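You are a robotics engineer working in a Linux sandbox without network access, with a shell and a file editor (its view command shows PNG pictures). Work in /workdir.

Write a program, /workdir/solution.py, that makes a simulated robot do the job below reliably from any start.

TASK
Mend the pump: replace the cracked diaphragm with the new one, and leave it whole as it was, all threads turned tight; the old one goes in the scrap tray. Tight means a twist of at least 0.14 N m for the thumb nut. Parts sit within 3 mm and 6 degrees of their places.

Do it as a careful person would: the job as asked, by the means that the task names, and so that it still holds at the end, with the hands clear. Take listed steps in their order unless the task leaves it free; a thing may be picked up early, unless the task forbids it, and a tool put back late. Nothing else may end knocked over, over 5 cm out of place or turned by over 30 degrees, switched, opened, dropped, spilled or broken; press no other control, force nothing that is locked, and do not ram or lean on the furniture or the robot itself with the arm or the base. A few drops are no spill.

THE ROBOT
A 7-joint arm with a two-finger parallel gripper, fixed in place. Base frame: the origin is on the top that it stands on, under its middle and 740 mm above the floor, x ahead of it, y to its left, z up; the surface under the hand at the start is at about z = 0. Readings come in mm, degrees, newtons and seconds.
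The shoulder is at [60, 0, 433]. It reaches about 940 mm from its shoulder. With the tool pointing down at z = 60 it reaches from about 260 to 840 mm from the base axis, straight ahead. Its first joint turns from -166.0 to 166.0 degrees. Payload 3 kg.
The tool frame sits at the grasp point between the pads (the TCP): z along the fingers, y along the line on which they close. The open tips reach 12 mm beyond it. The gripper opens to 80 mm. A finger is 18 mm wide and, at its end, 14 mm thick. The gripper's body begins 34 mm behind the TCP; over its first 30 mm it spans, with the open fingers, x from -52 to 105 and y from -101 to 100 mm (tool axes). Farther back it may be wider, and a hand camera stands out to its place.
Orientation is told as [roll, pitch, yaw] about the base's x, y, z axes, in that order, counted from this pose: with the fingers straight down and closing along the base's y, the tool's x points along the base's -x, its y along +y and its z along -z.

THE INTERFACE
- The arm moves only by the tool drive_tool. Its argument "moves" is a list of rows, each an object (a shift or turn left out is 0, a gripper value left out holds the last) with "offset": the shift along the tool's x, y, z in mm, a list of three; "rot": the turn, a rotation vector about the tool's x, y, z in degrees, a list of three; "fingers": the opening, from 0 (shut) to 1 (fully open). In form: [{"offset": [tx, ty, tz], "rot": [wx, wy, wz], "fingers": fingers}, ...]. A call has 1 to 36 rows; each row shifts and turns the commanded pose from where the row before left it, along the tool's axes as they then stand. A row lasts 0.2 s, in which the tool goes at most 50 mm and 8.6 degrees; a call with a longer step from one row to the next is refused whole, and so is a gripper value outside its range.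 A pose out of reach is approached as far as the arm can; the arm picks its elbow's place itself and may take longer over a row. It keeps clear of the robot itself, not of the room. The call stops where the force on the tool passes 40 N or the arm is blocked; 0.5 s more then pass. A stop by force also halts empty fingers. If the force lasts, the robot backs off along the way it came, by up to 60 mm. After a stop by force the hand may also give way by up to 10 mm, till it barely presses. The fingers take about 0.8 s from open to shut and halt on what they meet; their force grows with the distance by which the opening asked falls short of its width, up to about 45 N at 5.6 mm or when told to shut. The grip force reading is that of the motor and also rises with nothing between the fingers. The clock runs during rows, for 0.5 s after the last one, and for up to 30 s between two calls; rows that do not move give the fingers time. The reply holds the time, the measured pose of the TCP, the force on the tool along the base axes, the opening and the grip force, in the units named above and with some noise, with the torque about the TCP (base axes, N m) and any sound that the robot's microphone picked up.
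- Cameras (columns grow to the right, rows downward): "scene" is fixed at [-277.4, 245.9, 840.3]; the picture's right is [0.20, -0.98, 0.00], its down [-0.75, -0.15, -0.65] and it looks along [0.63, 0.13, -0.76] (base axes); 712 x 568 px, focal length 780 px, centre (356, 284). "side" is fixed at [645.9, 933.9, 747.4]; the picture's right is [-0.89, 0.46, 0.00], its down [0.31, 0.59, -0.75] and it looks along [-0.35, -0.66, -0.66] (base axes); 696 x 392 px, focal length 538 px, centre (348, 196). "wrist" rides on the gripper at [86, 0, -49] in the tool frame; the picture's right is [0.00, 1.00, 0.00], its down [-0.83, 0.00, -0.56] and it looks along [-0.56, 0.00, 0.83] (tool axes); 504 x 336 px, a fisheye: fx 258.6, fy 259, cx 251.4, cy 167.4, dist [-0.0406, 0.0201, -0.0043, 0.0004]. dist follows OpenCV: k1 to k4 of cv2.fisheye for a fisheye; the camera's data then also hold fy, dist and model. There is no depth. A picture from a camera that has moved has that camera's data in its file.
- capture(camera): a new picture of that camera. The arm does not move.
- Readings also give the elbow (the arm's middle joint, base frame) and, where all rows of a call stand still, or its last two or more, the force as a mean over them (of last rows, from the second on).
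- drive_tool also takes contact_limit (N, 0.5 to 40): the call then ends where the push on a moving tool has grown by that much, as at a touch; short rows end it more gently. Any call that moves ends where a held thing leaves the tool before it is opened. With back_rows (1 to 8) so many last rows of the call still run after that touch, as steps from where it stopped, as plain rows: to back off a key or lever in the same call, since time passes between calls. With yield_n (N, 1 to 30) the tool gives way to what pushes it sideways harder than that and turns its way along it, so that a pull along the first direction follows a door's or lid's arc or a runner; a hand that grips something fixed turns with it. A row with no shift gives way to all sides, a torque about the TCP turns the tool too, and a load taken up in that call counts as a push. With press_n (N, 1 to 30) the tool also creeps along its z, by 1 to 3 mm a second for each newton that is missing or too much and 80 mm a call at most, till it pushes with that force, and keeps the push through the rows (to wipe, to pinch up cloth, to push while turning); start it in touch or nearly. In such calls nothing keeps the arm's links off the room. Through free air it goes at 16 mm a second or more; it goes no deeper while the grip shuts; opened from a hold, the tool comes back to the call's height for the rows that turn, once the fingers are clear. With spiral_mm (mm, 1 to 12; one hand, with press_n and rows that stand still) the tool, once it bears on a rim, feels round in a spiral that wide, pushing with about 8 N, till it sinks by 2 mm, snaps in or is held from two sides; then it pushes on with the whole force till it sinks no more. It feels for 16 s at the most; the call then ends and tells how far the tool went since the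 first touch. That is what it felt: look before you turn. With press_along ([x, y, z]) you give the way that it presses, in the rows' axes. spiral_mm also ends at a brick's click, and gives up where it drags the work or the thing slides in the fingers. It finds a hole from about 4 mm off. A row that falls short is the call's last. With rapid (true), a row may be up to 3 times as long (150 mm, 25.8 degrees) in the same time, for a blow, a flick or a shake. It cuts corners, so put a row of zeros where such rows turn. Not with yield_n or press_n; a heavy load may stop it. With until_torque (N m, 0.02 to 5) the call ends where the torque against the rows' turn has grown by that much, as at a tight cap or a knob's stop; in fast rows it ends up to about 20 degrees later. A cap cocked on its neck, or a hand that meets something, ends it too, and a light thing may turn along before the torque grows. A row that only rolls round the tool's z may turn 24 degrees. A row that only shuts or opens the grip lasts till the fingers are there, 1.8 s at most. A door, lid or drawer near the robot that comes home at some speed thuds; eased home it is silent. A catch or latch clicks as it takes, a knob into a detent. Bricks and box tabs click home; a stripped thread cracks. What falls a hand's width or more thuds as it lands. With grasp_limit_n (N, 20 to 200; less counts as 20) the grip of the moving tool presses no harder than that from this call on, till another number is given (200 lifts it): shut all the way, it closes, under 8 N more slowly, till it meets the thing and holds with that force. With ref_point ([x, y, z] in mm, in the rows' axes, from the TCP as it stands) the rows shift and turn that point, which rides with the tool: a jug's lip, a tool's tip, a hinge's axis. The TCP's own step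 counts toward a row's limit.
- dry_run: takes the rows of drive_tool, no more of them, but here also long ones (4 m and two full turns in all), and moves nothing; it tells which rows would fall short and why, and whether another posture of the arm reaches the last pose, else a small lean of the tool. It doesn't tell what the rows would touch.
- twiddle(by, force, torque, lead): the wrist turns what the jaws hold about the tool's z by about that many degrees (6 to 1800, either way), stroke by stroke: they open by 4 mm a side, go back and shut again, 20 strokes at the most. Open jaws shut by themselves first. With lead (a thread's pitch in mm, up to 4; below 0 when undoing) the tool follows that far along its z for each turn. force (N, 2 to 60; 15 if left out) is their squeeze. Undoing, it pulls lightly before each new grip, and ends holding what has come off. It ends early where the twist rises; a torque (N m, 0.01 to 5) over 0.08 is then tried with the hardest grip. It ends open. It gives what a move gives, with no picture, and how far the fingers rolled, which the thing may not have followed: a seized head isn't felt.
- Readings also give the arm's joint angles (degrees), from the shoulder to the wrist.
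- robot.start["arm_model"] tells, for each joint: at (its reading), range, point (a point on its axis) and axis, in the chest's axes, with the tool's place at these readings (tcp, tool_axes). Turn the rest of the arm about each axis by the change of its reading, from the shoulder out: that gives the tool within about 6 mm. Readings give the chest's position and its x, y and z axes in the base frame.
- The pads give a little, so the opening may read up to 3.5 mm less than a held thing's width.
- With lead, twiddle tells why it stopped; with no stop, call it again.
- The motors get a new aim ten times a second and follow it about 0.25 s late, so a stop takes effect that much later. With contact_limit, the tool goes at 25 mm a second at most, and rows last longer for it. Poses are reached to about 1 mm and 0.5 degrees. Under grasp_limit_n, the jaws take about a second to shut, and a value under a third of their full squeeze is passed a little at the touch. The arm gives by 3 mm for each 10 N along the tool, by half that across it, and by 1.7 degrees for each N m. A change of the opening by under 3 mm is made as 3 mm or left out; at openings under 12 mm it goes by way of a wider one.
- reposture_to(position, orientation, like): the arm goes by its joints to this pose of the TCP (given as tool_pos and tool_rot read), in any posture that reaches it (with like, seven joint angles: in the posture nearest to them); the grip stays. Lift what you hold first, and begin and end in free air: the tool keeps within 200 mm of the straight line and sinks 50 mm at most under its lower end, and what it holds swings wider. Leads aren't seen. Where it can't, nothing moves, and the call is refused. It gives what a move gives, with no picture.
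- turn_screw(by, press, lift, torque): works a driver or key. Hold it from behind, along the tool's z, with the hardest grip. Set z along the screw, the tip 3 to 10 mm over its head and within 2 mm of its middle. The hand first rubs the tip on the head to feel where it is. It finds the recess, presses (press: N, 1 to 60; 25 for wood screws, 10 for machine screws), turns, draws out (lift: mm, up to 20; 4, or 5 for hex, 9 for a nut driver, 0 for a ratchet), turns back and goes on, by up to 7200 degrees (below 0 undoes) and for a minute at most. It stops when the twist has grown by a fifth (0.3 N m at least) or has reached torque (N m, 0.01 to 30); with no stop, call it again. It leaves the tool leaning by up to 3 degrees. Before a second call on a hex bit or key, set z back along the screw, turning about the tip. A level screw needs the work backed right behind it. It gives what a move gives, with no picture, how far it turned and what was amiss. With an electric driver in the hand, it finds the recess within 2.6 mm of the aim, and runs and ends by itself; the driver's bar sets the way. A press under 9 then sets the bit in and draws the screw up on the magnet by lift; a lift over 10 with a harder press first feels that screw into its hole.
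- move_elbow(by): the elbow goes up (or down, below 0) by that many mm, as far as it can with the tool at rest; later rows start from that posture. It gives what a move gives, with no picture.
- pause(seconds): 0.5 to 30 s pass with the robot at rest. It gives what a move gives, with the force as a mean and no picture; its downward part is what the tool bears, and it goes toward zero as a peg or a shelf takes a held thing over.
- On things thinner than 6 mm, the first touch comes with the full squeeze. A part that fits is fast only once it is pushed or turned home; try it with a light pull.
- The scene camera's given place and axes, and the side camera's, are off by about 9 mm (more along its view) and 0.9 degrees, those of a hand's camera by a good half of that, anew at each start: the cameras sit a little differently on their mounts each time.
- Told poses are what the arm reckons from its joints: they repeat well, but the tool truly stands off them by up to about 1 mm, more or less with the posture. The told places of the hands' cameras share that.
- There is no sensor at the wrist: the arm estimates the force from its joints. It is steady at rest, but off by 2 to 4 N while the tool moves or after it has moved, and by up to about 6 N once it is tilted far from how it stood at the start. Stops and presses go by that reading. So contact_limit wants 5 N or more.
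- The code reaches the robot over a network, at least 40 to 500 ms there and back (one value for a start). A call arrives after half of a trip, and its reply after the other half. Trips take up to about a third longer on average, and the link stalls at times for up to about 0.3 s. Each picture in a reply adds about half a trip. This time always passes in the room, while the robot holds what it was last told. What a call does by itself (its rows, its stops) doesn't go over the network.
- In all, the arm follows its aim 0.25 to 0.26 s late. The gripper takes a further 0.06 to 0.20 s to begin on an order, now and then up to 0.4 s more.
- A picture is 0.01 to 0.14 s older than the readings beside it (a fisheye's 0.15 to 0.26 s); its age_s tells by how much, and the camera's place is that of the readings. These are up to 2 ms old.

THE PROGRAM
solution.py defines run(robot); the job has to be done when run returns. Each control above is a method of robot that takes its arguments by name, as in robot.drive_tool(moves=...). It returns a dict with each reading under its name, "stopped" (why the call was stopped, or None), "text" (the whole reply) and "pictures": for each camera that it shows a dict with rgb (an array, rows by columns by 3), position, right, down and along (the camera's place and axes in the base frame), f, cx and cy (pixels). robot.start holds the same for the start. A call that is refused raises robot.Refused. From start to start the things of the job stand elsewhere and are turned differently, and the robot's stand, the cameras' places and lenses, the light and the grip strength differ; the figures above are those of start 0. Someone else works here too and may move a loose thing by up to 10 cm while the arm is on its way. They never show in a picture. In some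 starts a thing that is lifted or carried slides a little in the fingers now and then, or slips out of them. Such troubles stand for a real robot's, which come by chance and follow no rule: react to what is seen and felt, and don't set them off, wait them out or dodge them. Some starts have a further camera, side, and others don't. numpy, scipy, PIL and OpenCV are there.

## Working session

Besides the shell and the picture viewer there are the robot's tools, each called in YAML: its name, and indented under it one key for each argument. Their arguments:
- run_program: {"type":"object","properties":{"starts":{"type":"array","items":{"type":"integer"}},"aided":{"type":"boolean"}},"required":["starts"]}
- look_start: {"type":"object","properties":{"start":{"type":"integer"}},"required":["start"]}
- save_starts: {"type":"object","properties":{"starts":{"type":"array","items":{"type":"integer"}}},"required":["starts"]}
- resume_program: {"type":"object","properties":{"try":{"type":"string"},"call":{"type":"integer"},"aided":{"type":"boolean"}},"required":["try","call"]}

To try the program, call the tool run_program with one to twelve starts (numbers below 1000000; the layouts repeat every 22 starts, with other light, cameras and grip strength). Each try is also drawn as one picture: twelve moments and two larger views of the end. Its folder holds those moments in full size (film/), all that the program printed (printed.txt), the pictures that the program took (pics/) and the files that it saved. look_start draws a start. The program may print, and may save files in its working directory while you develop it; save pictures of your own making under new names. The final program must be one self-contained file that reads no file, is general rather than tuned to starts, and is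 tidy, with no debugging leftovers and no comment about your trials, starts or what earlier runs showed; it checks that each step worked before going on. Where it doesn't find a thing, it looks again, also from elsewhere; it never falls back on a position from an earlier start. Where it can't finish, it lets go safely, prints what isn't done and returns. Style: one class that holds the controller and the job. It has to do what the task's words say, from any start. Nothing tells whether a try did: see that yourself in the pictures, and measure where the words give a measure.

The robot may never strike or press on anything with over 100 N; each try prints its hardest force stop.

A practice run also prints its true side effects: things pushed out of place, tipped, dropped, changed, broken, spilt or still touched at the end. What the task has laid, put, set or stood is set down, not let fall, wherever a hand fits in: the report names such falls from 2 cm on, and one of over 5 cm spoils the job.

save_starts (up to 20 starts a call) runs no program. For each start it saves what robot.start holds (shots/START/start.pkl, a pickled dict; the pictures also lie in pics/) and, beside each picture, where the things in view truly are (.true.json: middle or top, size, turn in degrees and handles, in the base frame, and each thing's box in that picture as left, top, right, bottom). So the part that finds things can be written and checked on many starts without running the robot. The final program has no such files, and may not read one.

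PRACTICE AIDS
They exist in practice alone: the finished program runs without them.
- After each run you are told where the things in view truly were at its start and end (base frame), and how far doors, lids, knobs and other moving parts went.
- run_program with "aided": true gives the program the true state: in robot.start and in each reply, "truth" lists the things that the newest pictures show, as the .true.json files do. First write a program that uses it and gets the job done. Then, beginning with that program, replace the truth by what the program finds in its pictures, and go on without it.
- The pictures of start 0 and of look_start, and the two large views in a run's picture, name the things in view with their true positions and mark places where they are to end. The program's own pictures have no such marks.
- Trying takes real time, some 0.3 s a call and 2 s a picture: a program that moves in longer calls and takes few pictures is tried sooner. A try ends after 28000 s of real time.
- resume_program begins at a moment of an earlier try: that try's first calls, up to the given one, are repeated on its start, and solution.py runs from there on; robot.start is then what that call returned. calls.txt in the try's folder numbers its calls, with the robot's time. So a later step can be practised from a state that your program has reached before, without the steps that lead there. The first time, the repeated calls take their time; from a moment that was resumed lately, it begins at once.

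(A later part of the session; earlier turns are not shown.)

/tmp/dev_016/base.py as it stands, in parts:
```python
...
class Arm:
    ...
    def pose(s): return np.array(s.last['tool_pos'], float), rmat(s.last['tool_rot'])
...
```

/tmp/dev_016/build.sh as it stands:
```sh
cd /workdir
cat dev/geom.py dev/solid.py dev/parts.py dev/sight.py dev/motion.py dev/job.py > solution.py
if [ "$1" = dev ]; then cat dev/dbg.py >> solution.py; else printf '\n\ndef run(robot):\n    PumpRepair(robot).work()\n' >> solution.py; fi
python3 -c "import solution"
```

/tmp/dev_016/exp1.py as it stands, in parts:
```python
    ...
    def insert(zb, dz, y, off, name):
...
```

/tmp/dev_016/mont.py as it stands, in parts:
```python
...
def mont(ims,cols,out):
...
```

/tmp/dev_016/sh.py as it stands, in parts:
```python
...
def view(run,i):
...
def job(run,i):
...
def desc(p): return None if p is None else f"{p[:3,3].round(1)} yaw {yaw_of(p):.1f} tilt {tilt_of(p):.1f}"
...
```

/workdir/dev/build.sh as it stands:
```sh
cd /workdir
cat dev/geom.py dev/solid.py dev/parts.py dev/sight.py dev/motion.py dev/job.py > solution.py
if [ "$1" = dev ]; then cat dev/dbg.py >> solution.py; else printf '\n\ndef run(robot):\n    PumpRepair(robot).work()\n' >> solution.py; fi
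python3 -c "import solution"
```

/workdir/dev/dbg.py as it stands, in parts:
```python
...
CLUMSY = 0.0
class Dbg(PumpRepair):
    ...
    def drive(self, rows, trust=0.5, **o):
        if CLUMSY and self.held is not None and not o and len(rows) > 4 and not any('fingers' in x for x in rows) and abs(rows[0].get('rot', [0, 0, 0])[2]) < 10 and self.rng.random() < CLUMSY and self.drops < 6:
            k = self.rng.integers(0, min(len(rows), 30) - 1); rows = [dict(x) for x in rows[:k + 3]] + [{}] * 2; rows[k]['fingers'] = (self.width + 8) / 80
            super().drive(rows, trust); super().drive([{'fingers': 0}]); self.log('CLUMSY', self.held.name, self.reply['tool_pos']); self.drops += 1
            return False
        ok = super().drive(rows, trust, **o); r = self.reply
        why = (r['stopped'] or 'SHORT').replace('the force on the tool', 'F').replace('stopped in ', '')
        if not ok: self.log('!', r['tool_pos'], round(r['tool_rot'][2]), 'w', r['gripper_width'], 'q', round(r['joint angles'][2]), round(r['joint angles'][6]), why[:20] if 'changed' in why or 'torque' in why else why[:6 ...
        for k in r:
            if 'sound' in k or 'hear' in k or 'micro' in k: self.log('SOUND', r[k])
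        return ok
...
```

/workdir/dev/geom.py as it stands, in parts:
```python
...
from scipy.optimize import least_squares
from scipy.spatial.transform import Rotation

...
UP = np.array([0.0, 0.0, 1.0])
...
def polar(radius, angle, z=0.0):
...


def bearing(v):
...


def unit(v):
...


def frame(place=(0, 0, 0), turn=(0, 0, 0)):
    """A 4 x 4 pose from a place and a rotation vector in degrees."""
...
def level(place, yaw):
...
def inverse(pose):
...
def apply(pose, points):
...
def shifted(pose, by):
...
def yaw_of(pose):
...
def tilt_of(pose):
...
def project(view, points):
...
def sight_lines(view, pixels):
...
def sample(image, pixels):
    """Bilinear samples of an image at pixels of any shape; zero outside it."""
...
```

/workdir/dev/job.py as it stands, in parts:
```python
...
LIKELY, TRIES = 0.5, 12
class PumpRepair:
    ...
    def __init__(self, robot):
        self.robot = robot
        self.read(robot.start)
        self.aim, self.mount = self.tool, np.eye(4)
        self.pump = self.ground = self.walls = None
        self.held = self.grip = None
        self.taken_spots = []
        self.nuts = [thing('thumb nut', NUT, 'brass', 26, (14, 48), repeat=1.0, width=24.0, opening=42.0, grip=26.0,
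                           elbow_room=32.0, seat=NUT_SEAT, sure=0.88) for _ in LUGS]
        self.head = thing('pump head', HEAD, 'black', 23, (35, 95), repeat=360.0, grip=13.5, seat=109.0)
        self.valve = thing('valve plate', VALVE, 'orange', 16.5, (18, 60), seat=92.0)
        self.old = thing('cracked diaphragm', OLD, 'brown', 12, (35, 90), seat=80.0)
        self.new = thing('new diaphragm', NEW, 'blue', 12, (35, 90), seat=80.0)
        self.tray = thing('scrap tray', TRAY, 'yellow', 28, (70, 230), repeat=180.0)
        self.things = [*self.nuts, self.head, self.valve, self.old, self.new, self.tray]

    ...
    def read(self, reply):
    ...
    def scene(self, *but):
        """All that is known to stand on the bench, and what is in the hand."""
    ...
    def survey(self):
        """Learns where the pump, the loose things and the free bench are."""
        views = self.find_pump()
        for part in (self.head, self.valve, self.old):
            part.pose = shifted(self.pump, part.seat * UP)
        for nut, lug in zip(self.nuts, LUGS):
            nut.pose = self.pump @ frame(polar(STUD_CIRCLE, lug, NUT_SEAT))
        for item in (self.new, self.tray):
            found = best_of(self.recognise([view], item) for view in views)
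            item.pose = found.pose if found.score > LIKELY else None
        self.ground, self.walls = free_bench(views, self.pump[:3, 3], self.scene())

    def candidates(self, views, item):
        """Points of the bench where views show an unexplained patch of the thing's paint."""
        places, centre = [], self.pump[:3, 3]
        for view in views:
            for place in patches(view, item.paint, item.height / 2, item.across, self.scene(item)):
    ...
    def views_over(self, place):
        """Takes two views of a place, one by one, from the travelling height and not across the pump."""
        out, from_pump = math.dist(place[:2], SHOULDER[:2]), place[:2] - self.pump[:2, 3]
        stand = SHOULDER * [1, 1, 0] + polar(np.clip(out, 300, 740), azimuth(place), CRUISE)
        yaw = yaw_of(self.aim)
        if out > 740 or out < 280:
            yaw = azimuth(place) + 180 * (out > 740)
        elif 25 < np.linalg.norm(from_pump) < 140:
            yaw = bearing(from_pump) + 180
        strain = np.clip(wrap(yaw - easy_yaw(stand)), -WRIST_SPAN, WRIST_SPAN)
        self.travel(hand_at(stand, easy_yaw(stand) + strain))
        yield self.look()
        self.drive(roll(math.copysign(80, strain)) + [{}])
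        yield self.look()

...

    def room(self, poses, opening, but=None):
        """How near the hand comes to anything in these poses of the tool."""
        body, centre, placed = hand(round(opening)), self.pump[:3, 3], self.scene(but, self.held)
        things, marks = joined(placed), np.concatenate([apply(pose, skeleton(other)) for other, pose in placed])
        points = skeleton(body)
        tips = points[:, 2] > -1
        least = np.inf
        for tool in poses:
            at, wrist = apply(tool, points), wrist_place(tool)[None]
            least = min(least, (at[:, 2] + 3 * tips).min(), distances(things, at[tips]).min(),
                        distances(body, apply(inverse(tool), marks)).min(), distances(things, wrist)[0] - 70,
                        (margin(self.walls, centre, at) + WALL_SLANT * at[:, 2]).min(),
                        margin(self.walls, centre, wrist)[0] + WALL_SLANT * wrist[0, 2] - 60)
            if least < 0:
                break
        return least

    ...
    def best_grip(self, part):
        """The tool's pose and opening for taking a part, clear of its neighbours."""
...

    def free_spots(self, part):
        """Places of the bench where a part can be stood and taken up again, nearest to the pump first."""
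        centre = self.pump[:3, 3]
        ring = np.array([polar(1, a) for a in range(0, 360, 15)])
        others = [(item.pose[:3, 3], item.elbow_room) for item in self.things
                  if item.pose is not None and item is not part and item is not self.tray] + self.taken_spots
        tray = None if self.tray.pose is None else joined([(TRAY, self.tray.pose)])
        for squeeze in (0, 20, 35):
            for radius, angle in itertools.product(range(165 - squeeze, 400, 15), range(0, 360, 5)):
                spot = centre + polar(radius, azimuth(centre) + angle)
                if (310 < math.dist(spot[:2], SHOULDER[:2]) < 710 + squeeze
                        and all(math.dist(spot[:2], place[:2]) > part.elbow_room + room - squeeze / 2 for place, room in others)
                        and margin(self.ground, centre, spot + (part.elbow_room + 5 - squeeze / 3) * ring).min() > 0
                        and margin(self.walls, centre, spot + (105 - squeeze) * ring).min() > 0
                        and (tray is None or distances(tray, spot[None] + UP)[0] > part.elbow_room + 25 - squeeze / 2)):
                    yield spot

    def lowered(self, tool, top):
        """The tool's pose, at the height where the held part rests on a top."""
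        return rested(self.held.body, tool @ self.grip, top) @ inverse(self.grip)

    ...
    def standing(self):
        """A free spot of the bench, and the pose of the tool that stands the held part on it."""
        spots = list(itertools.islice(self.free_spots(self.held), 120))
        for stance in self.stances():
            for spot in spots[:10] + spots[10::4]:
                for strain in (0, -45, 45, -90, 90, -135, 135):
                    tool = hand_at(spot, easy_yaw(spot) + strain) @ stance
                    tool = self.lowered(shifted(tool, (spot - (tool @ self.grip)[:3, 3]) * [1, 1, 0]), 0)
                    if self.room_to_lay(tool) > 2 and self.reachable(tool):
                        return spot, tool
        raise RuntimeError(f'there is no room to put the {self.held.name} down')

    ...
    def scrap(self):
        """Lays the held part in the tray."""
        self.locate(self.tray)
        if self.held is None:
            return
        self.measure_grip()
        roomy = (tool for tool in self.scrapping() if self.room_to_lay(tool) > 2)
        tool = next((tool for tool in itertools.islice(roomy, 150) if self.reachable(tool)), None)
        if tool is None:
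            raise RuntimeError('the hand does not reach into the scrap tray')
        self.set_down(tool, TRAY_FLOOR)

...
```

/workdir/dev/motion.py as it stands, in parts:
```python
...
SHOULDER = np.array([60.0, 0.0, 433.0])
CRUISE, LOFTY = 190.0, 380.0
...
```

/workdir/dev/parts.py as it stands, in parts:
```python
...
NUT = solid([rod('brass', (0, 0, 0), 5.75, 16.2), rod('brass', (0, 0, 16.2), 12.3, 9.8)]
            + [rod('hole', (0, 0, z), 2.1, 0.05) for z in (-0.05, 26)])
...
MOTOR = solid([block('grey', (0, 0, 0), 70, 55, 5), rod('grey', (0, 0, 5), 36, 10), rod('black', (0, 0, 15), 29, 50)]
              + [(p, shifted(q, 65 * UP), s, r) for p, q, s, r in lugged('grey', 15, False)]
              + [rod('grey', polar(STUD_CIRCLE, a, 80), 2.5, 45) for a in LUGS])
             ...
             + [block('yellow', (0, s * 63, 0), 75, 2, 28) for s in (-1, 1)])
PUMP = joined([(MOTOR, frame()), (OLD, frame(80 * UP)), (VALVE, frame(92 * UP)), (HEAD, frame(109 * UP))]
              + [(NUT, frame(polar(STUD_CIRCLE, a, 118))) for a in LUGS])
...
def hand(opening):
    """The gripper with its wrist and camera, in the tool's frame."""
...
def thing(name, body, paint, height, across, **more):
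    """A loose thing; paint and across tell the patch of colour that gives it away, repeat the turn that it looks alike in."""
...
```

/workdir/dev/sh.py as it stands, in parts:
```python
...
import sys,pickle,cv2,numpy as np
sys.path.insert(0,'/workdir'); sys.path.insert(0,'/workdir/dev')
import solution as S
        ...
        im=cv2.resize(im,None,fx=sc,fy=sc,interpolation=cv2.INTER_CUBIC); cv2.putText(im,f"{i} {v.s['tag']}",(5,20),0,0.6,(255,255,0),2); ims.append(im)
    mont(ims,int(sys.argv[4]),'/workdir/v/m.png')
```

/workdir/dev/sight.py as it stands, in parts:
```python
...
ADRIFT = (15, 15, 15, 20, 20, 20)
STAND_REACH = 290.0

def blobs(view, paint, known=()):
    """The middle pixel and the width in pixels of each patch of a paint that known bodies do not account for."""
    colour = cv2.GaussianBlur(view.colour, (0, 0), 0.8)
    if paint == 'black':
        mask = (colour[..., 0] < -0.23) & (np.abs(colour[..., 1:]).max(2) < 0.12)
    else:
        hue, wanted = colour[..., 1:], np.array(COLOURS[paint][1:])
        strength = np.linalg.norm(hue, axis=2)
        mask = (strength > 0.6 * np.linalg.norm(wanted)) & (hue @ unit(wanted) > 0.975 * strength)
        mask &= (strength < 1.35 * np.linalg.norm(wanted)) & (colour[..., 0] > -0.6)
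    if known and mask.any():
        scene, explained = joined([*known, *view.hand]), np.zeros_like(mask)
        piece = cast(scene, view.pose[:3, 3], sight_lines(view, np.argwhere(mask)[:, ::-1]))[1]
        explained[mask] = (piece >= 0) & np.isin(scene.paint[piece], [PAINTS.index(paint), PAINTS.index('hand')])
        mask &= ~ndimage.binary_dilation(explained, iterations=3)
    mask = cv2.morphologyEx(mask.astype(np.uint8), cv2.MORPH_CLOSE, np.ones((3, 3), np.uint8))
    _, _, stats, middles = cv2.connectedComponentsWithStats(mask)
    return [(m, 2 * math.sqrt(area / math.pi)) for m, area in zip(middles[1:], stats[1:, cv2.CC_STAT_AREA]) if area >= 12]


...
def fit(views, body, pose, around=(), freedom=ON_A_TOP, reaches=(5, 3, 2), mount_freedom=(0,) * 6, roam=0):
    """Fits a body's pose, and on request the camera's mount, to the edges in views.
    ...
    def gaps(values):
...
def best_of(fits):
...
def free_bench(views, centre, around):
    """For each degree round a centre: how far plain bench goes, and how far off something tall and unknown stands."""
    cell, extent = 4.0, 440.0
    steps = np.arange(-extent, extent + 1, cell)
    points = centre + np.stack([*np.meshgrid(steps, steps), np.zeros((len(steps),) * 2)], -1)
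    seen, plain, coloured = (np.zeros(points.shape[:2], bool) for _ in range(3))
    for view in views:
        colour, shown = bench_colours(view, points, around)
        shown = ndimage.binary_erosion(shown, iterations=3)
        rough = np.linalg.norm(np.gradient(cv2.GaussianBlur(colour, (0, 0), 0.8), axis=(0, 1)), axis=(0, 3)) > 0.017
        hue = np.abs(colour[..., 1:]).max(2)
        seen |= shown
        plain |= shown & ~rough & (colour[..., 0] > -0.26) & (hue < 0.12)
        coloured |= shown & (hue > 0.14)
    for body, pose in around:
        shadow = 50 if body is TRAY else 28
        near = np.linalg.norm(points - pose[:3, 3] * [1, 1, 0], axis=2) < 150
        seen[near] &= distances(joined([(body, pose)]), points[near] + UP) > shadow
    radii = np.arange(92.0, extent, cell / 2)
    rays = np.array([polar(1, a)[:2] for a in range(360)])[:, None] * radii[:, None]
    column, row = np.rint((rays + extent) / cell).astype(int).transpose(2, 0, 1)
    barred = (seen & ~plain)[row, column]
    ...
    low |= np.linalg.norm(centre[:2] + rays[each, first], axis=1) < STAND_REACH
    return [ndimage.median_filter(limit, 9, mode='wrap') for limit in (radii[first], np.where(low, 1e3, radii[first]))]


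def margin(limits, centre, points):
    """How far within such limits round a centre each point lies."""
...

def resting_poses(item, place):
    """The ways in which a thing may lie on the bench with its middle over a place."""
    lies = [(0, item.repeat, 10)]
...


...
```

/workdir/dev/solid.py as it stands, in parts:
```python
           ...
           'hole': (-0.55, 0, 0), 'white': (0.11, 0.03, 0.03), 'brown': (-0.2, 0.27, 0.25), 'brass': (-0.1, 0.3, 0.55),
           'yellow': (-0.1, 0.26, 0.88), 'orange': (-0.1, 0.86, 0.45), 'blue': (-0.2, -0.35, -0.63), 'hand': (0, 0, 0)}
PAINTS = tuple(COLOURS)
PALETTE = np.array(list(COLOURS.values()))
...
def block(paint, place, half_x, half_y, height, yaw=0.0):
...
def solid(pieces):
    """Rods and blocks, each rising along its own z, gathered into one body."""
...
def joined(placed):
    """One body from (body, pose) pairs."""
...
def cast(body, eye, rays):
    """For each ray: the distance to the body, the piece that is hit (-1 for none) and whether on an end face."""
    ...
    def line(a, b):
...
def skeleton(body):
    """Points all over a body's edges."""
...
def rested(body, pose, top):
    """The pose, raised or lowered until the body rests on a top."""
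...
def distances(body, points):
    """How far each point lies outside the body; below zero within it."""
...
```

```bash
cd /workdir; cp -r dev /tmp/dev_017; python3 - <<'E'
import re
def sub(f,a,b,n=1):
    s=open(f).read(); assert s.count(a)>=1,(f,a); assert n!=1 or s.count(a)==1,(f,a,s.count(a)); open(f,'w').write(s.replace(a,b))
sub('dev/solid.py',"""           'yellow': (-0.1, 0.26, 0.88), 'orange': (-0.1, 0.86, 0.45), 'blue': (-0.2, -0.35, -0.63), 'hand': (0, 0, 0)}""",
"""           'yellow': (-0.1, 0.26, 0.88), 'orange': (-0.1, 0.86, 0.45), 'blue': (-0.2, -0.35, -0.63),
           'paper': (0.09, 0.05, 0.07), 'hand': (0, 0, 0)}""")
sub('dev/parts.py',"PUMP = joined(","LEAFLET = solid([('paper', frame(turn=(-28, 0, 0)), (210, 1.5, 301), False), block('hand', (0, 72, 0), 208, 70, 2)])\nPUMP = joined(")
sub('dev/sight.py',"""        scene, explained = joined([*known, *view.hand]), np.zeros_like(mask)
        piece = cast(scene, view.pose[:3, 3], sight_lines(view, np.argwhere(mask)[:, ::-1]))[1]
        explained[mask] = (piece >= 0) & np.isin(scene.paint[piece], [PAINTS.index(paint), PAINTS.index('hand')])
""","""        scene, explained = joined([*known, *view.hand]), np.zeros_like(mask)
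        rays = sight_lines(view, np.argwhere(mask)[:, ::-1])
        far, piece, _ = cast(scene, view.pose[:3, 3], rays)
        hit = np.array(PAINTS)[scene.paint[piece]]
        printed = (hit == 'paper') & (view.pose[2, 3] + far * rays[:, 2] > 35)
        explained[mask] = (piece >= 0) & ((hit == paint) | (hit == 'hand') | printed)
""")
sub('dev/sight.py',"STAND_REACH = 290.0","STAND_REACH, NO_LIMIT = 290.0, 1000.0")
sub('dev/sight.py',"np.where(low, 1e3, radii[first]))]","np.where(low, NO_LIMIT, radii[first]))]")
sub('dev/sight.py','''def resting_poses(item, place):''','''def outline(limits, centre):
    """The points of the bench at such limits round a centre."""
    return centre + np.array([polar(limit, angle) for angle, limit in enumerate(limits)])


def leaflet_in(views, pump, walls, around):
    """The best fit of the leaflet in views, starting from the straight wall behind the pump."""
    x, y, _ = apply(inverse(pump), outline(walls, pump[:3, 3])[walls < NO_LIMIT]).T
    behind = np.abs(x) < 0.6 * y
    if behind.sum() < 15:
        return best_of([])
    slope, gap = np.polyfit(x[behind], y[behind], 1)
    foot = x[np.abs(y - slope * x - gap) < 12]
    middles = (foot.min(initial=0) + foot.max(initial=0)) / 2 + np.array([0, -25, 25])
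    guesses = [pump @ level((middle, gap + slope * middle + 15, 0), bearing((1, slope))) for middle in middles]
    return best_of(fit(views, LEAFLET, guess, around, reaches=(10, 6, 3, 2)) for guess in guesses)


def resting_poses(item, place):''')
sub('dev/job.py',"""        self.things = [*self.nuts, self.head, self.valve, self.old, self.new, self.tray]""",
"""        self.leaflet = thing('leaflet', LEAFLET, 'paper', 266, None)
        self.parts = [*self.nuts, self.head, self.valve, self.old, self.new]
        self.things = [*self.parts, self.tray, self.leaflet]""")
sub('dev/job.py',"""        self.ground, self.walls = free_bench(views, self.pump[:3, 3], self.scene())
""","""        self.ground, self.walls = free_bench(views, self.pump[:3, 3], self.scene())
        found = leaflet_in(views, self.pump, self.walls, self.scene())
        if found.score > LIKELY:
            self.leaflet.pose = found.pose
            self.walls[self.gaps(self.leaflet, outline(self.walls, self.pump[:3, 3])) < 35] = NO_LIMIT
""")
sub('dev/job.py',"""    def room(self, poses, opening, but=None):
        \"\"\"How near the hand comes to anything in these poses of the tool.\"\"\"
        body, centre, placed = hand(round(opening)), self.pump[:3, 3], self.scene(but, self.held)
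""","""    def gaps(self, item, points):
        \"\"\"How far points are from a thing, if its place is known.\"\"\"
        return np.full(len(points), NO_LIMIT) if item.pose is None else distances(item.body, apply(inverse(item.pose), points))

    def room(self, poses, opening, but=None):
        \"\"\"How near the hand comes to anything in these poses of the tool.\"\"\"
        body, centre, placed = hand(round(opening)), self.pump[:3, 3], self.scene(but, self.held)
""")
sub('dev/job.py',"""distances(things, at[tips]).min(),
""","""distances(things, at[tips] + 3 * UP).min(),
                        self.gaps(self.leaflet, at).min() - 4,
""")
a=open('dev/job.py').read(); i=a.index("    def free_spots"); k=a.index("    def lowered")
a=a[:i]+'''    def free_spots(self, part):
        """Places of the bench where a part can be stood and taken up again, those near the pump and in the open first."""
        centre = self.pump[:3, 3]
        spots = centre + np.array([polar(r, a) for r in range(130, 400, 12) for a in range(0, 360, 4)])
        rings = spots[:, None] + (part.elbow_room + 5) * np.array([polar(1, a) for a in range(0, 360, 15)])
        out, radius = np.linalg.norm(spots[:, :2] - SHOULDER[:2], axis=1), np.linalg.norm(spots - centre, axis=1)
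        rim, wall = (cdist(spots, outline(limits, centre)).min(1) for limits in (self.ground, self.walls))
        tray = self.gaps(self.tray, spots + UP)
        others = [(item.pose[:3, 3], item.elbow_room) for item in self.parts if item.pose is not None and item is not part]
        spare = np.min([radius - 165, 710 - out, wall - 105, self.gaps(self.leaflet, spots) - 110,
                        2 * (tray - part.elbow_room - 25), 3 * margin(self.ground, centre, rings).min(1),
                        *(2 * (np.linalg.norm(spots[:, :2] - place[:2], axis=1) - part.elbow_room - room)
                          for place, room in others + self.taken_spots)], axis=0)
        cost = radius - np.minimum(np.minimum(rim, tray + 70), 170) + 10 * np.maximum(-spare, 0)
        return [spots[k] for k in np.argsort(cost) if spare[k] > -35 and out[k] > 310]

'''+a[k:]
a=a.replace("spots = list(itertools.islice(self.free_spots(self.held), 120))","spots = self.free_spots(self.held)[:160]")
a=a.replace("itertools.islice(roomy, 150)","itertools.islice(roomy, 500)")
open('dev/job.py','w').write(a)
sub('dev/geom.py',"from scipy.spatial.transform","from scipy.spatial.distance import cdist\nfrom scipy.spatial.transform")
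sub('dev/job.py',"""        yaw = yaw_of(self.aim)
        if out > 740""","""        while self.gaps(self.leaflet, stand[None] + 30 * UP)[0] < 110:
            stand += 10 * unit(self.pump[:3, 3] + CRUISE * UP - stand)
        yaw = yaw_of(self.aim)
        if out > 740""")
E
sh dev/build.sh dev
cat > /tmp/t12.py <<'E'
import sys,time; sys.path.insert(0,'/workdir/dev')
from sh import *
ims=[]
for run in sys.argv[1:]:
    j=job(run,8); c=j.pump[:3,3]
    for t in j.things: t.pose=None
    j.ground=j.walls=None; j.held=None
    V=[view(run,i) for i in range(3)]
    for v in V: v.pose=v.pose@j.mount
    j.find_pump=lambda:V; t=time.time(); j.survey(); t1=time.time()-t
    g=np.arange(-400,400,2.); X,Y=np.meshgrid(g,-g); P=j.pump; W=apply(P,np.stack([X,Y,0*X],-1))
    im=np.max([sample(v.rgb,project(v,W)) for v in V],0).copy(); px=lambda p:tuple(int(u) for u in apply(inverse(P),p)[:2]*[.5,-.5]+200)
    for a in range(360): cv2.circle(im,px(P[:3,3]+polar(j.ground[a],a)),1,(255,0,0) if j.walls[a]<999 else (0,255,0),-1)
    if j.leaflet.pose is not None: cv2.line(im,px(apply(j.leaflet.pose,(-210,0,0))),px(apply(j.leaflet.pose,(210,0,0))),(0,255,255),1)
    t=time.time()
    for p in j.nuts+[j.head,j.valve,j.old]:
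        s=next(iter(j.free_spots(p)),None)
        if s is None: print('NOSPOT',end=' '); continue
        p.pose=level(s,0); cv2.circle(im,px(s),6 if p.body is NUT else 23,(255,255,0),1)
    print(run,f'{t1:.1f}s {time.time()-t:.1f}s', j.leaflet.pose is not None and desc(inverse(P)@j.leaflet.pose), round(Dbg.lastfit.score,2))
    cv2.putText(im,run,(5,15),0,.5,(255,0,0),1); ims.append(im)
mont(ims,4,'/workdir/v/m.png')
E
python3 /tmp/t12.py 017_start{13,0,2,8,14,16,20} 016_start1
```

```text
017_start13 1.6s 0.1s [122.  232.3   0. ] yaw -3.2 tilt 0.0 0.86
017_start0 1.5s 0.1s [-61.  142.7   0. ] yaw -1.5 tilt 0.0 0.35
017_start2 1.5s 0.1s [ 34.6 157.9   0. ] yaw 2.1 tilt 0.0 0.42
017_start8 1.4s 0.1s [  2.7 238.4   0. ] yaw 2.2 tilt 0.0 0.92
017_start14 1.5s 0.1s [ 65.9 206.5   0. ] yaw -3.1 tilt 0.0 0.97
017_start16 1.3s 0.1s [  7.  221.5   0. ] yaw -2.0 tilt 0.0 0.44
017_start20 1.5s 0.1s [-11.8 214.7   0. ] yaw 6.9 tilt 0.0 0.81
016_start1 1.5s 0.1s [-22.4 102.    0. ] yaw -2.3 tilt 0.0 0.57
```

View /workdir/v/m.png

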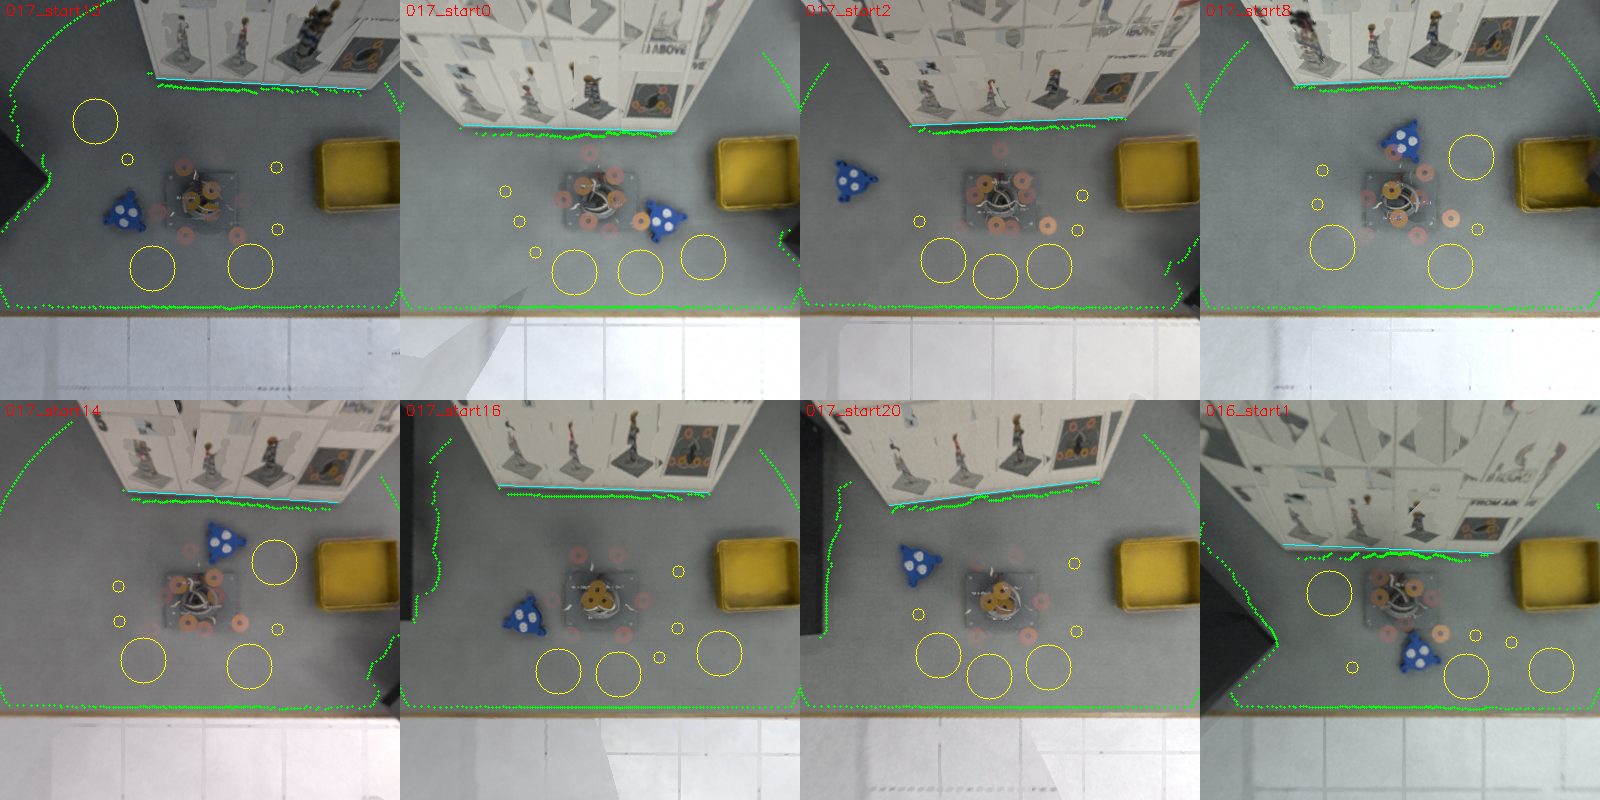

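```bash
cd /workdir; cat > /tmp/t13.py <<'E'
import sys,time; sys.path.insert(0,'/workdir/dev')
from sh import *
from multiprocessing import Pool
def prep(run):
    j=job(run,8)
    for t in j.things: t.pose=None
    j.ground=j.walls=None; j.held=None
    V=[view(run,i) for i in range(3)]
    for v in V: v.pose=v.pose@j.mount
    j.find_pump=lambda:V; j.survey(); return j
run=sys.argv[1]; j=prep(run)
j.new.pose=shifted(j.pump,80*UP); j.old.pose=None
def one(a):
    x,y,tip,yaw=a; it=j.nuts[2]
    it.pose=rested(NUT,j.pump@level((x,y,0),yaw)@frame(turn=(tip,0,0))@frame(-13*UP),5 if abs(x)<70 and abs(y)<55 else 0)
    if min(distances(MOTOR,apply(inverse(j.pump)@it.pose,skeleton(NUT))).min(), j.gaps(j.leaflet,apply(it.pose,skeleton(NUT))).min())<-.5: return ' '
    try: t,o=j.best_grip(it)
    except RuntimeError: return '#'
    return str(int((180-tilt_of(t))/10))
if __name__=='__main__':
    xs=range(-140,141,14); ys=range(238,-130,-14)
    with Pool(8) as p:
        out=[np.array(p.map(one,[(x,y,tip,(x*7+y*13)%360) for y in ys for x in xs])).reshape(len(ys),-1) for tip in (0,68)]
    for k,y in enumerate(ys): print(f'{y:4d}',' | '.join(''.join(o[k]) for o in out))
E
nproc; time OMP_NUM_THREADS=1 python3 /tmp/t13.py 017_start13
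```

```text
2
 238 00122#                | 2224                 
 224 00011111111122222#### | 04222122#22##2# #    
 210 000000001111111111111 | 231222142212211212121
 196 000000000000000000000 | 242204200220022101011
 182 000000000000000000000 | 222422140012201240220
 168 000000000000000000000 | 102224212310112101413
 154 000000000000000000000 | 223021211020020022023
 140 000000000000000000000 | 222232102201114201220
 126 000000000000000000000 | 213211320431032123022
 112 000000000000000000000 | 442132003414204310430
  98 000000001111100000000 | 204220321421244023013
  84 000000011222210000000 | 242142143122231441430
  70 0000001123#2221000000 | 21424142 #2#244044011
  56 000001 24 ##  1100000 | 04203           40420
  42 00001 22######2110000 | 20022 22     22 44003
  28 0000112#     #2 10000 | 04211 2       4 21430
  14 00011 ##     ##211000 | 20142 #       # 44103
   0 000112##     ## 11000 | 14212 #       # 21220
 -14 00011 ##     ##211000 | 22042 #       # 44043
 -28 000112##     ## 10000 | 14212 #       # 21220
 -42 00001 4#######3110000 | 24042 ###   ##3 24042
 -56 0000122  ## 42  10000 | 142211         412240
 -70 000001111122110100000 | 2202242222 2221224022
 -84 000000011110000000000 | 102201241224102402240
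 -98 000000000000000000000 | 221022042400240224022
-112 000000000000000000000 | 112210220024122412241
-126 000000000000000000000 | 221122102212241224022
real	2m23.830s
user	4m38.864s
sys	0m0.305s
```

```bash
cd /workdir
sed -i 's/^CLUMSY = .*/CLUMSY = 0.13/' dev/dbg.py; sed -i 's/self.drops < 6/self.drops < 5/' dev/dbg.py; sh dev/build.sh dev
```

```text
(no output)
```

run_program:
  starts: [3,4,5,6,7,9,10,11]
  aided: true

```text
start 3: the program ran to its end; ended at 362 s after 174 calls; force stops 0; side effects: dp valves on the floor; picture: runs/018_start3/film.png
truly, at the start (base frame, mm): new diaphragm middle [366.0, 209.0, 6.0], turned 28.0 degrees; valve plate middle [477.0, 301.0, 100.0], turned -135.0 degrees; pump head middle [477.0, 301.0, 121.0], turned -135.0 degrees; thumb nut middle [499.0, 279.0, 131.0], turned -135.0 degrees; thumb nut middle [481.0, 346.0, 131.0], turned -135.0 degrees; thumb nut middle [432.0, 297.0, 131.0], turned -135.0 degrees; cracked diaphragm middle [477.0, 301.0, 86.0], turned -135.0 degrees; scrap top [293.0, 60.0, 4.0], turned -132.0 degrees; leaflet middle [704.0, 138.0, 133.0], turned -143.0 degrees; scrap tray middle [293.0, 60.0, 14.0], turned -132.0 degrees
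truly, at the end (base frame, mm): new diaphragm middle [366.0, 209.0, 6.0], turned 28.0 degrees; valve plate middle [905.0, 357.0, -732.0], turned -74.0 degrees; seal ring middle [328.0, 381.0, 3.0], turned 138.0 degrees; pump head middle [450.0, 476.0, 12.0], turned -54.0 degrees; thumb nut middle [588.0, 423.0, 13.0], turned -41.0 degrees; thumb nut middle [532.0, 462.0, 13.0], turned -49.0 degrees; thumb nut middle [307.0, 273.0, 13.0], turned -45.0 degrees; cracked diaphragm middle [477.0, 301.0, 86.0], turned -134.0 degrees; scrap top [293.0, 60.0, 4.0], turned -132.0 degrees; scrap tray middle [293.0, 60.0, 14.0], turned -132.0 degrees
Stopped: the valve plate is not to be found. Not done: take the pump apart; lay the cracked diaphragm in the scrap tray; fit the new diaphragm, the valve plate and the head; turn the thumb nuts tight.

start 4: the program ran to its end; ended at 957 s after 457 calls; force stops 0; side effects: dp cracked was dropped, not set down; picture: runs/018_start4/film.png
truly, at the start (base frame, mm): new diaphragm middle [271.0, 24.0, 6.0], turned 52.0 degrees; valve plate middle [301.0, 265.0, 100.0], turned 45.0 degrees; pump head middle [301.0, 265.0, 121.0], turned 45.0 degrees; thumb nut middle [279.0, 286.0, 131.0], turned 45.0 degrees; thumb nut middle [297.0, 220.0, 131.0], turned 45.0 degrees; thumb nut middle [346.0, 269.0, 131.0], turned 45.0 degrees; cracked diaphragm middle [301.0, 265.0, 86.0], turned 45.0 degrees; scrap top [484.0, 506.0, 4.0], turned 48.0 degrees; leaflet middle [175.0, 505.0, 133.0], turned 55.0 degrees
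truly, at the end (base frame, mm): new diaphragm middle [300.0, 266.0, 86.0], turned 45.0 degrees; valve plate middle [301.0, 266.0, 100.0], turned 45.0 degrees; pump head middle [301.0, 265.0, 120.0], turned 45.0 degrees; thumb nut middle [279.0, 286.0, 130.0], turned -146.0 degrees; thumb nut middle [297.0, 220.0, 130.0], turned -31.0 degrees; thumb nut middle [346.0, 269.0, 130.0], turned 45.0 degrees; cracked diaphragm middle [473.0, 506.0, 10.0], turned 66.0 degrees; scrap top [484.0, 506.0, 4.0], turned 48.0 degrees; leaflet middle [175.0, 505.0, 133.0], turned 55.0 degrees; scrap tray middle [484.0, 506.0, 14.0], turned 48.0 degrees
The pump is mended.

start 5: the program ran to its end; ended at 642 s after 331 calls; force stops 0; side effects: none; picture: runs/018_start5/film.png
truly, at the start (base frame, mm): new diaphragm middle [264.0, 51.0, 6.0], turned 179.0 degrees; valve plate middle [500.0, 25.0, 100.0], turned 0.0 degrees; seal ring middle [500.0, 15.0, 107.0], turned 0.0 degrees; pump head middle [500.0, 25.0, 121.0], turned 0.0 degrees; thumb nut middle [500.0, 55.0, 131.0], turned 0.0 degrees; thumb nut middle [465.0, -5.0, 131.0], turned 0.0 degrees; thumb nut middle [535.0, -5.0, 131.0], turned 0.0 degrees; cracked diaphragm middle [500.0, 25.0, 86.0], turned 0.0 degrees; scrap top [800.0, 65.0, 4.0], turned 3.0 degrees; leaflet middle [458.0, 295.0, 133.0], turned -9.0 degrees
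truly, at the end (base frame, mm): new diaphragm middle [492.0, 11.0, 86.0], turned 120.0 degrees; valve plate middle [501.0, 25.0, 100.0], turned 0.0 degrees; seal ring middle [501.0, 15.0, 107.0], turned 0.0 degrees; pump head middle [500.0, 24.0, 121.0], turned 0.0 degrees; thumb nut middle [500.0, 55.0, 131.0], turned -101.0 degrees; thumb nut middle [564.0, 12.0, 16.0], turned 139.0 degrees; thumb nut middle [666.0, 39.0, 13.0], turned 80.0 degrees; cracked diaphragm middle [798.0, 74.0, 10.0], turned 20.0 degrees; scrap top [800.0, 65.0, 4.0], turned 3.0 degrees; leaflet middle [458.0, 295.0, 133.0], turned -9.0 degrees; scrap tray middle [800.0, 65.0, 14.0], turned 3.0 degrees
Stopped: the thumb nut lies where the hand cannot take it. Not done: turn the thumb nuts tight.

start 6: the program ran to its end; ended at 642 s after 229 calls; force stops 0; side effects: none; picture: runs/018_start6/film.png
truly, at the start (base frame, mm): new diaphragm middle [436.0, 197.0, 6.0], turned -125.0 degrees; valve plate middle [350.0, 125.0, 100.0], turned 0.0 degrees; seal ring middle [350.0, 115.0, 107.0], turned 0.0 degrees; pump head middle [350.0, 125.0, 121.0], turned 0.0 degrees; thumb nut middle [350.0, 155.0, 131.0], turned 0.0 degrees; thumb nut middle [315.0, 95.0, 131.0], turned 0.0 degrees; thumb nut middle [385.0, 95.0, 131.0], turned 0.0 degrees; cracked diaphragm middle [350.0, 125.0, 86.0], turned 0.0 degrees; scrap top [650.0, 165.0, 4.0], turned 3.0 degrees; leaflet middle [363.0, 445.0, 133.0], turned 4.0 degrees
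truly, at the end (base frame, mm): new diaphragm middle [436.0, 197.0, 6.0], turned -125.0 degrees; valve plate middle [350.0, 124.0, 100.0], turned 0.0 degrees; seal ring middle [350.0, 114.0, 107.0], turned 0.0 degrees; pump head middle [519.0, 68.0, 14.0], turned -173.0 degrees; thumb nut middle [554.0, 38.0, 12.0], turned 147.0 degrees; thumb nut middle [511.0, 159.0, 13.0], turned 80.0 degrees; thumb nut middle [470.0, -1.0, 13.0], turned 72.0 degrees; cracked diaphragm middle [350.0, 124.0, 86.0], turned 0.0 degrees; scrap top [650.0, 165.0, 4.0], turned 3.0 degrees; scrap tray middle [650.0, 165.0, 14.0], turned 3.0 degrees
Stopped: the pump head is not to be found. Not done: take the pump apart; lay the cracked diaphragm in the scrap tray; fit the new diaphragm, the valve plate and the head; turn the thumb nuts tight.

start 7: the program ran to its end; ended at 872 s after 399 calls; force stops 0; side effects: none; picture: runs/018_start7/film.png
truly, at the start (base frame, mm): new diaphragm middle [496.0, 461.0, 6.0], turned 139.0 degrees; valve plate middle [406.0, 371.0, 100.0], turned -135.0 degrees; seal ring middle [400.0, 378.0, 107.0], turned -135.0 degrees; pump head middle [406.0, 371.0, 121.0], turned -135.0 degrees; thumb nut middle [428.0, 350.0, 131.0], turned -135.0 degrees; thumb nut middle [410.0, 417.0, 131.0], turned -135.0 degrees; thumb nut middle [361.0, 368.0, 131.0], turned -135.0 degrees; cracked diaphragm middle [406.0, 371.0, 86.0], turned -135.0 degrees; scrap top [223.0, 131.0, 4.0], turned -132.0 degrees; leaflet middle [646.0, 217.0, 133.0], turned -118.0 degrees; scrap tray middle [223.0, 131.0, 14.0], turned -132.0 degrees
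truly, at the end (base frame, mm): new diaphragm middle [390.0, 376.0, 86.0], turned 105.0 degrees; valve plate middle [407.0, 372.0, 100.0], turned -135.0 degrees; seal ring middle [400.0, 379.0, 106.0], turned -135.0 degrees; pump head middle [406.0, 372.0, 120.0], turned -135.0 degrees; thumb nut middle [428.0, 350.0, 130.0], turned 38.0 degrees; thumb nut middle [410.0, 417.0, 130.0], turned -166.0 degrees; thumb nut middle [361.0, 368.0, 130.0], turned 140.0 degrees; cracked diaphragm middle [246.0, 137.0, 10.0], turned 158.0 degrees; scrap top [223.0, 131.0, 4.0], turned -132.0 degrees; leaflet middle [646.0, 217.0, 133.0], turned -118.0 degrees; scrap tray middle [223.0, 131.0, 14.0], turned -132.0 degrees
The pump is mended.

start 9: the program ran to its end; ended at 1243 s after 588 calls; force stops 0; side effects: none; picture: runs/018_start9/film.png
truly, at the start (base frame, mm): new diaphragm middle [263.0, -61.0, 6.0], turned -20.0 degrees; valve plate middle [500.0, 25.0, 100.0], turned 0.0 degrees; pump head middle [500.0, 25.0, 121.0], turned 0.0 degrees; thumb nut middle [500.0, 55.0, 131.0], turned 0.0 degrees; thumb nut middle [465.0, -5.0, 131.0], turned 0.0 degrees; thumb nut middle [535.0, -5.0, 131.0], turned 0.0 degrees; cracked diaphragm middle [500.0, 25.0, 86.0], turned 0.0 degrees; scrap top [800.0, 65.0, 4.0], turned 3.0 degrees; leaflet middle [551.0, 316.0, 133.0], turned 4.0 degrees
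truly, at the end (base frame, mm): new diaphragm middle [492.0, 9.0, 86.0], turned 120.0 degrees; valve plate middle [500.0, 24.0, 100.0], turned 0.0 degrees; seal ring middle [504.0, 10.0, 109.0], turned 5.0 degrees; pump head middle [526.0, -105.0, 12.0], turned 35.0 degrees; thumb nut middle [657.0, -43.0, 13.0], turned 74.0 degrees; thumb nut middle [658.0, 72.0, 13.0], turned 95.0 degrees; thumb nut middle [369.0, -83.0, 13.0], turned 62.0 degrees; cracked diaphragm middle [797.0, 72.0, 10.0], turned 20.0 degrees; scrap top [800.0, 65.0, 4.0], turned 3.0 degrees; scrap tray middle [800.0, 65.0, 14.0], turned 3.0 degrees
Stopped: the pump head would not go to its place. Not done: fit the new diaphragm, the valve plate and the head; turn the thumb nuts tight.

start 10: the program ran to its end; ended at 271 s after 167 calls; force stops 0; side effects: none; picture: runs/018_start10/film.png
truly, at the start (base frame, mm): new diaphragm middle [603.0, 481.0, 6.0], turned -31.0 degrees; valve plate middle [477.0, 301.0, 100.0], turned -135.0 degrees; seal ring middle [470.0, 307.0, 107.0], turned -135.0 degrees; pump head middle [477.0, 301.0, 121.0], turned -135.0 degrees; thumb nut middle [499.0, 279.0, 131.0], turned -135.0 degrees; thumb nut middle [481.0, 346.0, 131.0], turned -135.0 degrees; thumb nut middle [432.0, 297.0, 131.0], turned -135.0 degrees; cracked diaphragm middle [477.0, 301.0, 86.0], turned -135.0 degrees; scrap top [293.0, 60.0, 4.0], turned -132.0 degrees; leaflet middle [558.0, 59.0, 133.0], turned -137.0 degrees; scrap tray middle [293.0, 60.0, 14.0], turned -132.0 degrees; filter carton middle [382.0, -318.0, 45.0], turned -139.0 degrees
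truly, at the end (base frame, mm): new diaphragm middle [603.0, 481.0, 6.0], turned -31.0 degrees; valve plate middle [477.0, 301.0, 100.0], turned -135.0 degrees; seal ring middle [470.0, 307.0, 107.0], turned -135.0 degrees; pump head middle [477.0, 301.0, 121.0], turned -135.0 degrees; thumb nut middle [411.0, 257.0, 13.0], turned 25.0 degrees; thumb nut middle [481.0, 346.0, 131.0], turned -135.0 degrees; thumb nut middle [432.0, 297.0, 131.0], turned -135.0 degrees; cracked diaphragm middle [477.0, 301.0, 86.0], turned -135.0 degrees; scrap top [293.0, 60.0, 4.0], turned -132.0 degrees; leaflet middle [558.0, 59.0, 133.0], turned -137.0 degrees; scrap tray middle [293.0, 60.0, 14.0], turned -132.0 degrees
Stopped: the thumb nut would not go to its place. Not done: take the pump apart; lay the cracked diaphragm in the scrap tray; fit the new diaphragm, the valve plate and the head; turn the thumb nuts tight.

start 11: the program ran to its end; ended at 853 s after 410 calls; force stops 0; side effects: dp cracked was dropped, not set down; picture: runs/018_start11/film.png
truly, at the start (base frame, mm): new diaphragm middle [506.0, 488.0, 6.0], turned 116.0 degrees; valve plate middle [477.0, 301.0, 100.0], turned -135.0 degrees; seal ring middle [470.0, 307.0, 107.0], turned -135.0 degrees; pump head middle [477.0, 301.0, 121.0], turned -135.0 degrees; thumb nut middle [499.0, 279.0, 131.0], turned -135.0 degrees; thumb nut middle [481.0, 346.0, 131.0], turned -135.0 degrees; thumb nut middle [432.0, 297.0, 131.0], turned -135.0 degrees; cracked diaphragm middle [477.0, 301.0, 86.0], turned -135.0 degrees; scrap top [293.0, 60.0, 4.0], turned -132.0 degrees
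truly, at the end (base frame, mm): new diaphragm middle [462.0, 305.0, 86.0], turned 105.0 degrees; valve plate middle [478.0, 300.0, 100.0], turned -135.0 degrees; seal ring middle [472.0, 308.0, 106.0], turned -136.0 degrees; pump head middle [477.0, 300.0, 120.0], turned -135.0 degrees; thumb nut middle [499.0, 279.0, 130.0], turned 48.0 degrees; thumb nut middle [481.0, 346.0, 130.0], turned 168.0 degrees; thumb nut middle [432.0, 297.0, 130.0], turned 145.0 degrees; cracked diaphragm middle [337.0, 72.0, 10.0], turned -70.0 degrees; scrap top [293.0, 60.0, 4.0], turned -132.0 degrees; leaflet middle [715.0, 140.0, 133.0], turned -118.0 degrees; scrap tray middle [293.0, 60.0, 14.0], turned -132.0 degrees
The pump is mended.
```

```bash
cd /workdir; python3 dev/odd.py 018 | cut -c1-110 | awk '/^==/{n=0} {if(n++<13)print}'
```

```text
== 018_start10 picks 11 parks 1 unwind 0 recog 17 dry 23 | Stopped: the thumb nut would not go to its place. N
   93 CLUMSY thumb nut [378.9, 252.4, 191.2]
   93 dropped= True 
   106 ! [401.5, 240.3, 64.6] 60 w 36.0 q 20 -38 SHORT
   108 ! [405.1, 247.2, 50.0] 60 w 36.0 q 26 -48 SHORT
   110 pick= False 
   122 ! [400.7, 239.9, 68.5] 60 w 36.0 q 27 -47 SHORT
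   124 ! [404.1, 246.4, 53.8] 60 w 36.0 q 18 -37 SHORT
   126 pick= False 
   138 ! [401.8, 243.3, 60.9] 60 w 36.0 q 20 -37 SHORT
   139 ! [404.2, 246.8, 51.1] 60 w 36.0 q 20 -39 SHORT
   141 pick= False 
   154 ! [402.9, 243.3, 61.4] 60 w 36.0 q 19 -36 SHORT
== 018_start11 picks 11 parks 5 unwind 1 recog 10 dry 19 | The pump is mended.
   291 CLUMSY pump head [306.4, 330.8, 45.7]
   293 dropped= True 
   293 set_down= False 
   355 CLUMSY cracked diaphragm [293.5, 59.8, 69.8]
   357 dropped= True 
   357 set_down= False 
   495 CLUMSY thumb nut [427.2, 166.1, 189.9]
   495 dropped= True 
   495 start_nut= False 
   676 SOUND thud
   676 dropped= True 
   676 start_nut= False 
== 018_start3 picks 2 parks 5 unwind 0 recog 12 dry 7 | Stopped: the valve plate is not to be found. Not done:
   90 CLUMSY thumb nut [587.9, 421.5, 110.1]
   92 dropped= True 
   92 set_down= False 
   293 CLUMSY valve plate [375.6, 341.4, 190.4]
   293 dropped= True 
== 018_start4 picks 13 parks 7 unwind 3 recog 11 dry 21 | The pump is mended.
   298 ! [337.3, 167.6, 270.6] 64 w 55.4 q -122 -64 SHORT
   364 CLUMSY cracked diaphragm [482.9, 504.9, 70.3]
   365 dropped= True 
   365 set_down= False 
   456 ! [337.1, 166.9, 271.1] 151 w 69.5 q -123 -151 SHORT
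   464 pick= False 
   541 CLUMSY thumb nut [393.7, 311.6, 190.2]
   541 dropped= True 
   541 start_nut= False 
   575 start_nut= False 
   610 start_nut= False 
== 018_start5 picks 10 parks 7 unwind 2 recog 12 dry 18 | Stopped: the thumb nut lies where the hand cannot ta
   178 CLUMSY thumb nut [664.9, 26.3, 70.1]
   179 dropped= True 
   179 set_down= False 
   326 CLUMSY valve plate [602.9, -115.8, 189.3]
   326 dropped= True 
   601 start_nut= False 
   626 CLUMSY thumb nut [652.5, -56.4, 189.9]
   626 dropped= True 
   626 start_nut= False 
== 018_start6 picks 1 parks 4 unwind 6 recog 26 dry 5 | Stopped: the pump head is not to be found. Not done: t
   298 CLUMSY pump head [350.1, 114.4, 379.0]
   304 dropped= True 
   304 set_down= False 
   602 ! [81.2, 262.0, 191.3] 153 w 0.0 q 82 -115 SHORT
   603 ! [81.2, 261.8, 191.1] 153 w 0.0 q 82 -115 SHORT
== 018_start7 picks 9 parks 5 unwind 1 recog 6 dry 29 | The pump is mended.
== 018_start9 picks 18 parks 8 unwind 6 recog 39 dry 31 | Stopped: the pump head would not go to its place. No
   171 CLUMSY thumb nut [555.2, 30.8, 190.9]
   171 dropped= True 
   443 CLUMSY valve plate [500.8, 16.3, 156.0]
   444 dropped= True 
   544 CLUMSY pump head [601.4, -116.4, 46.2]
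   545 dropped= True 
   545 set_down= False 
   656 CLUMSY pump head [500.4, 14.0, 154.7]
   657 dropped= True 
   915 ! [296.8, 99.3, 189.8] 50 w 0.0 q -94 -77 SHORT
   925 ! [259.5, 182.1, 268.0] 69 w 0.0 q -63 13 SHORT
   1006 ! [270.3, -142.8, 189.5] 33 w 0.0 q 93 -118 SHORT
```

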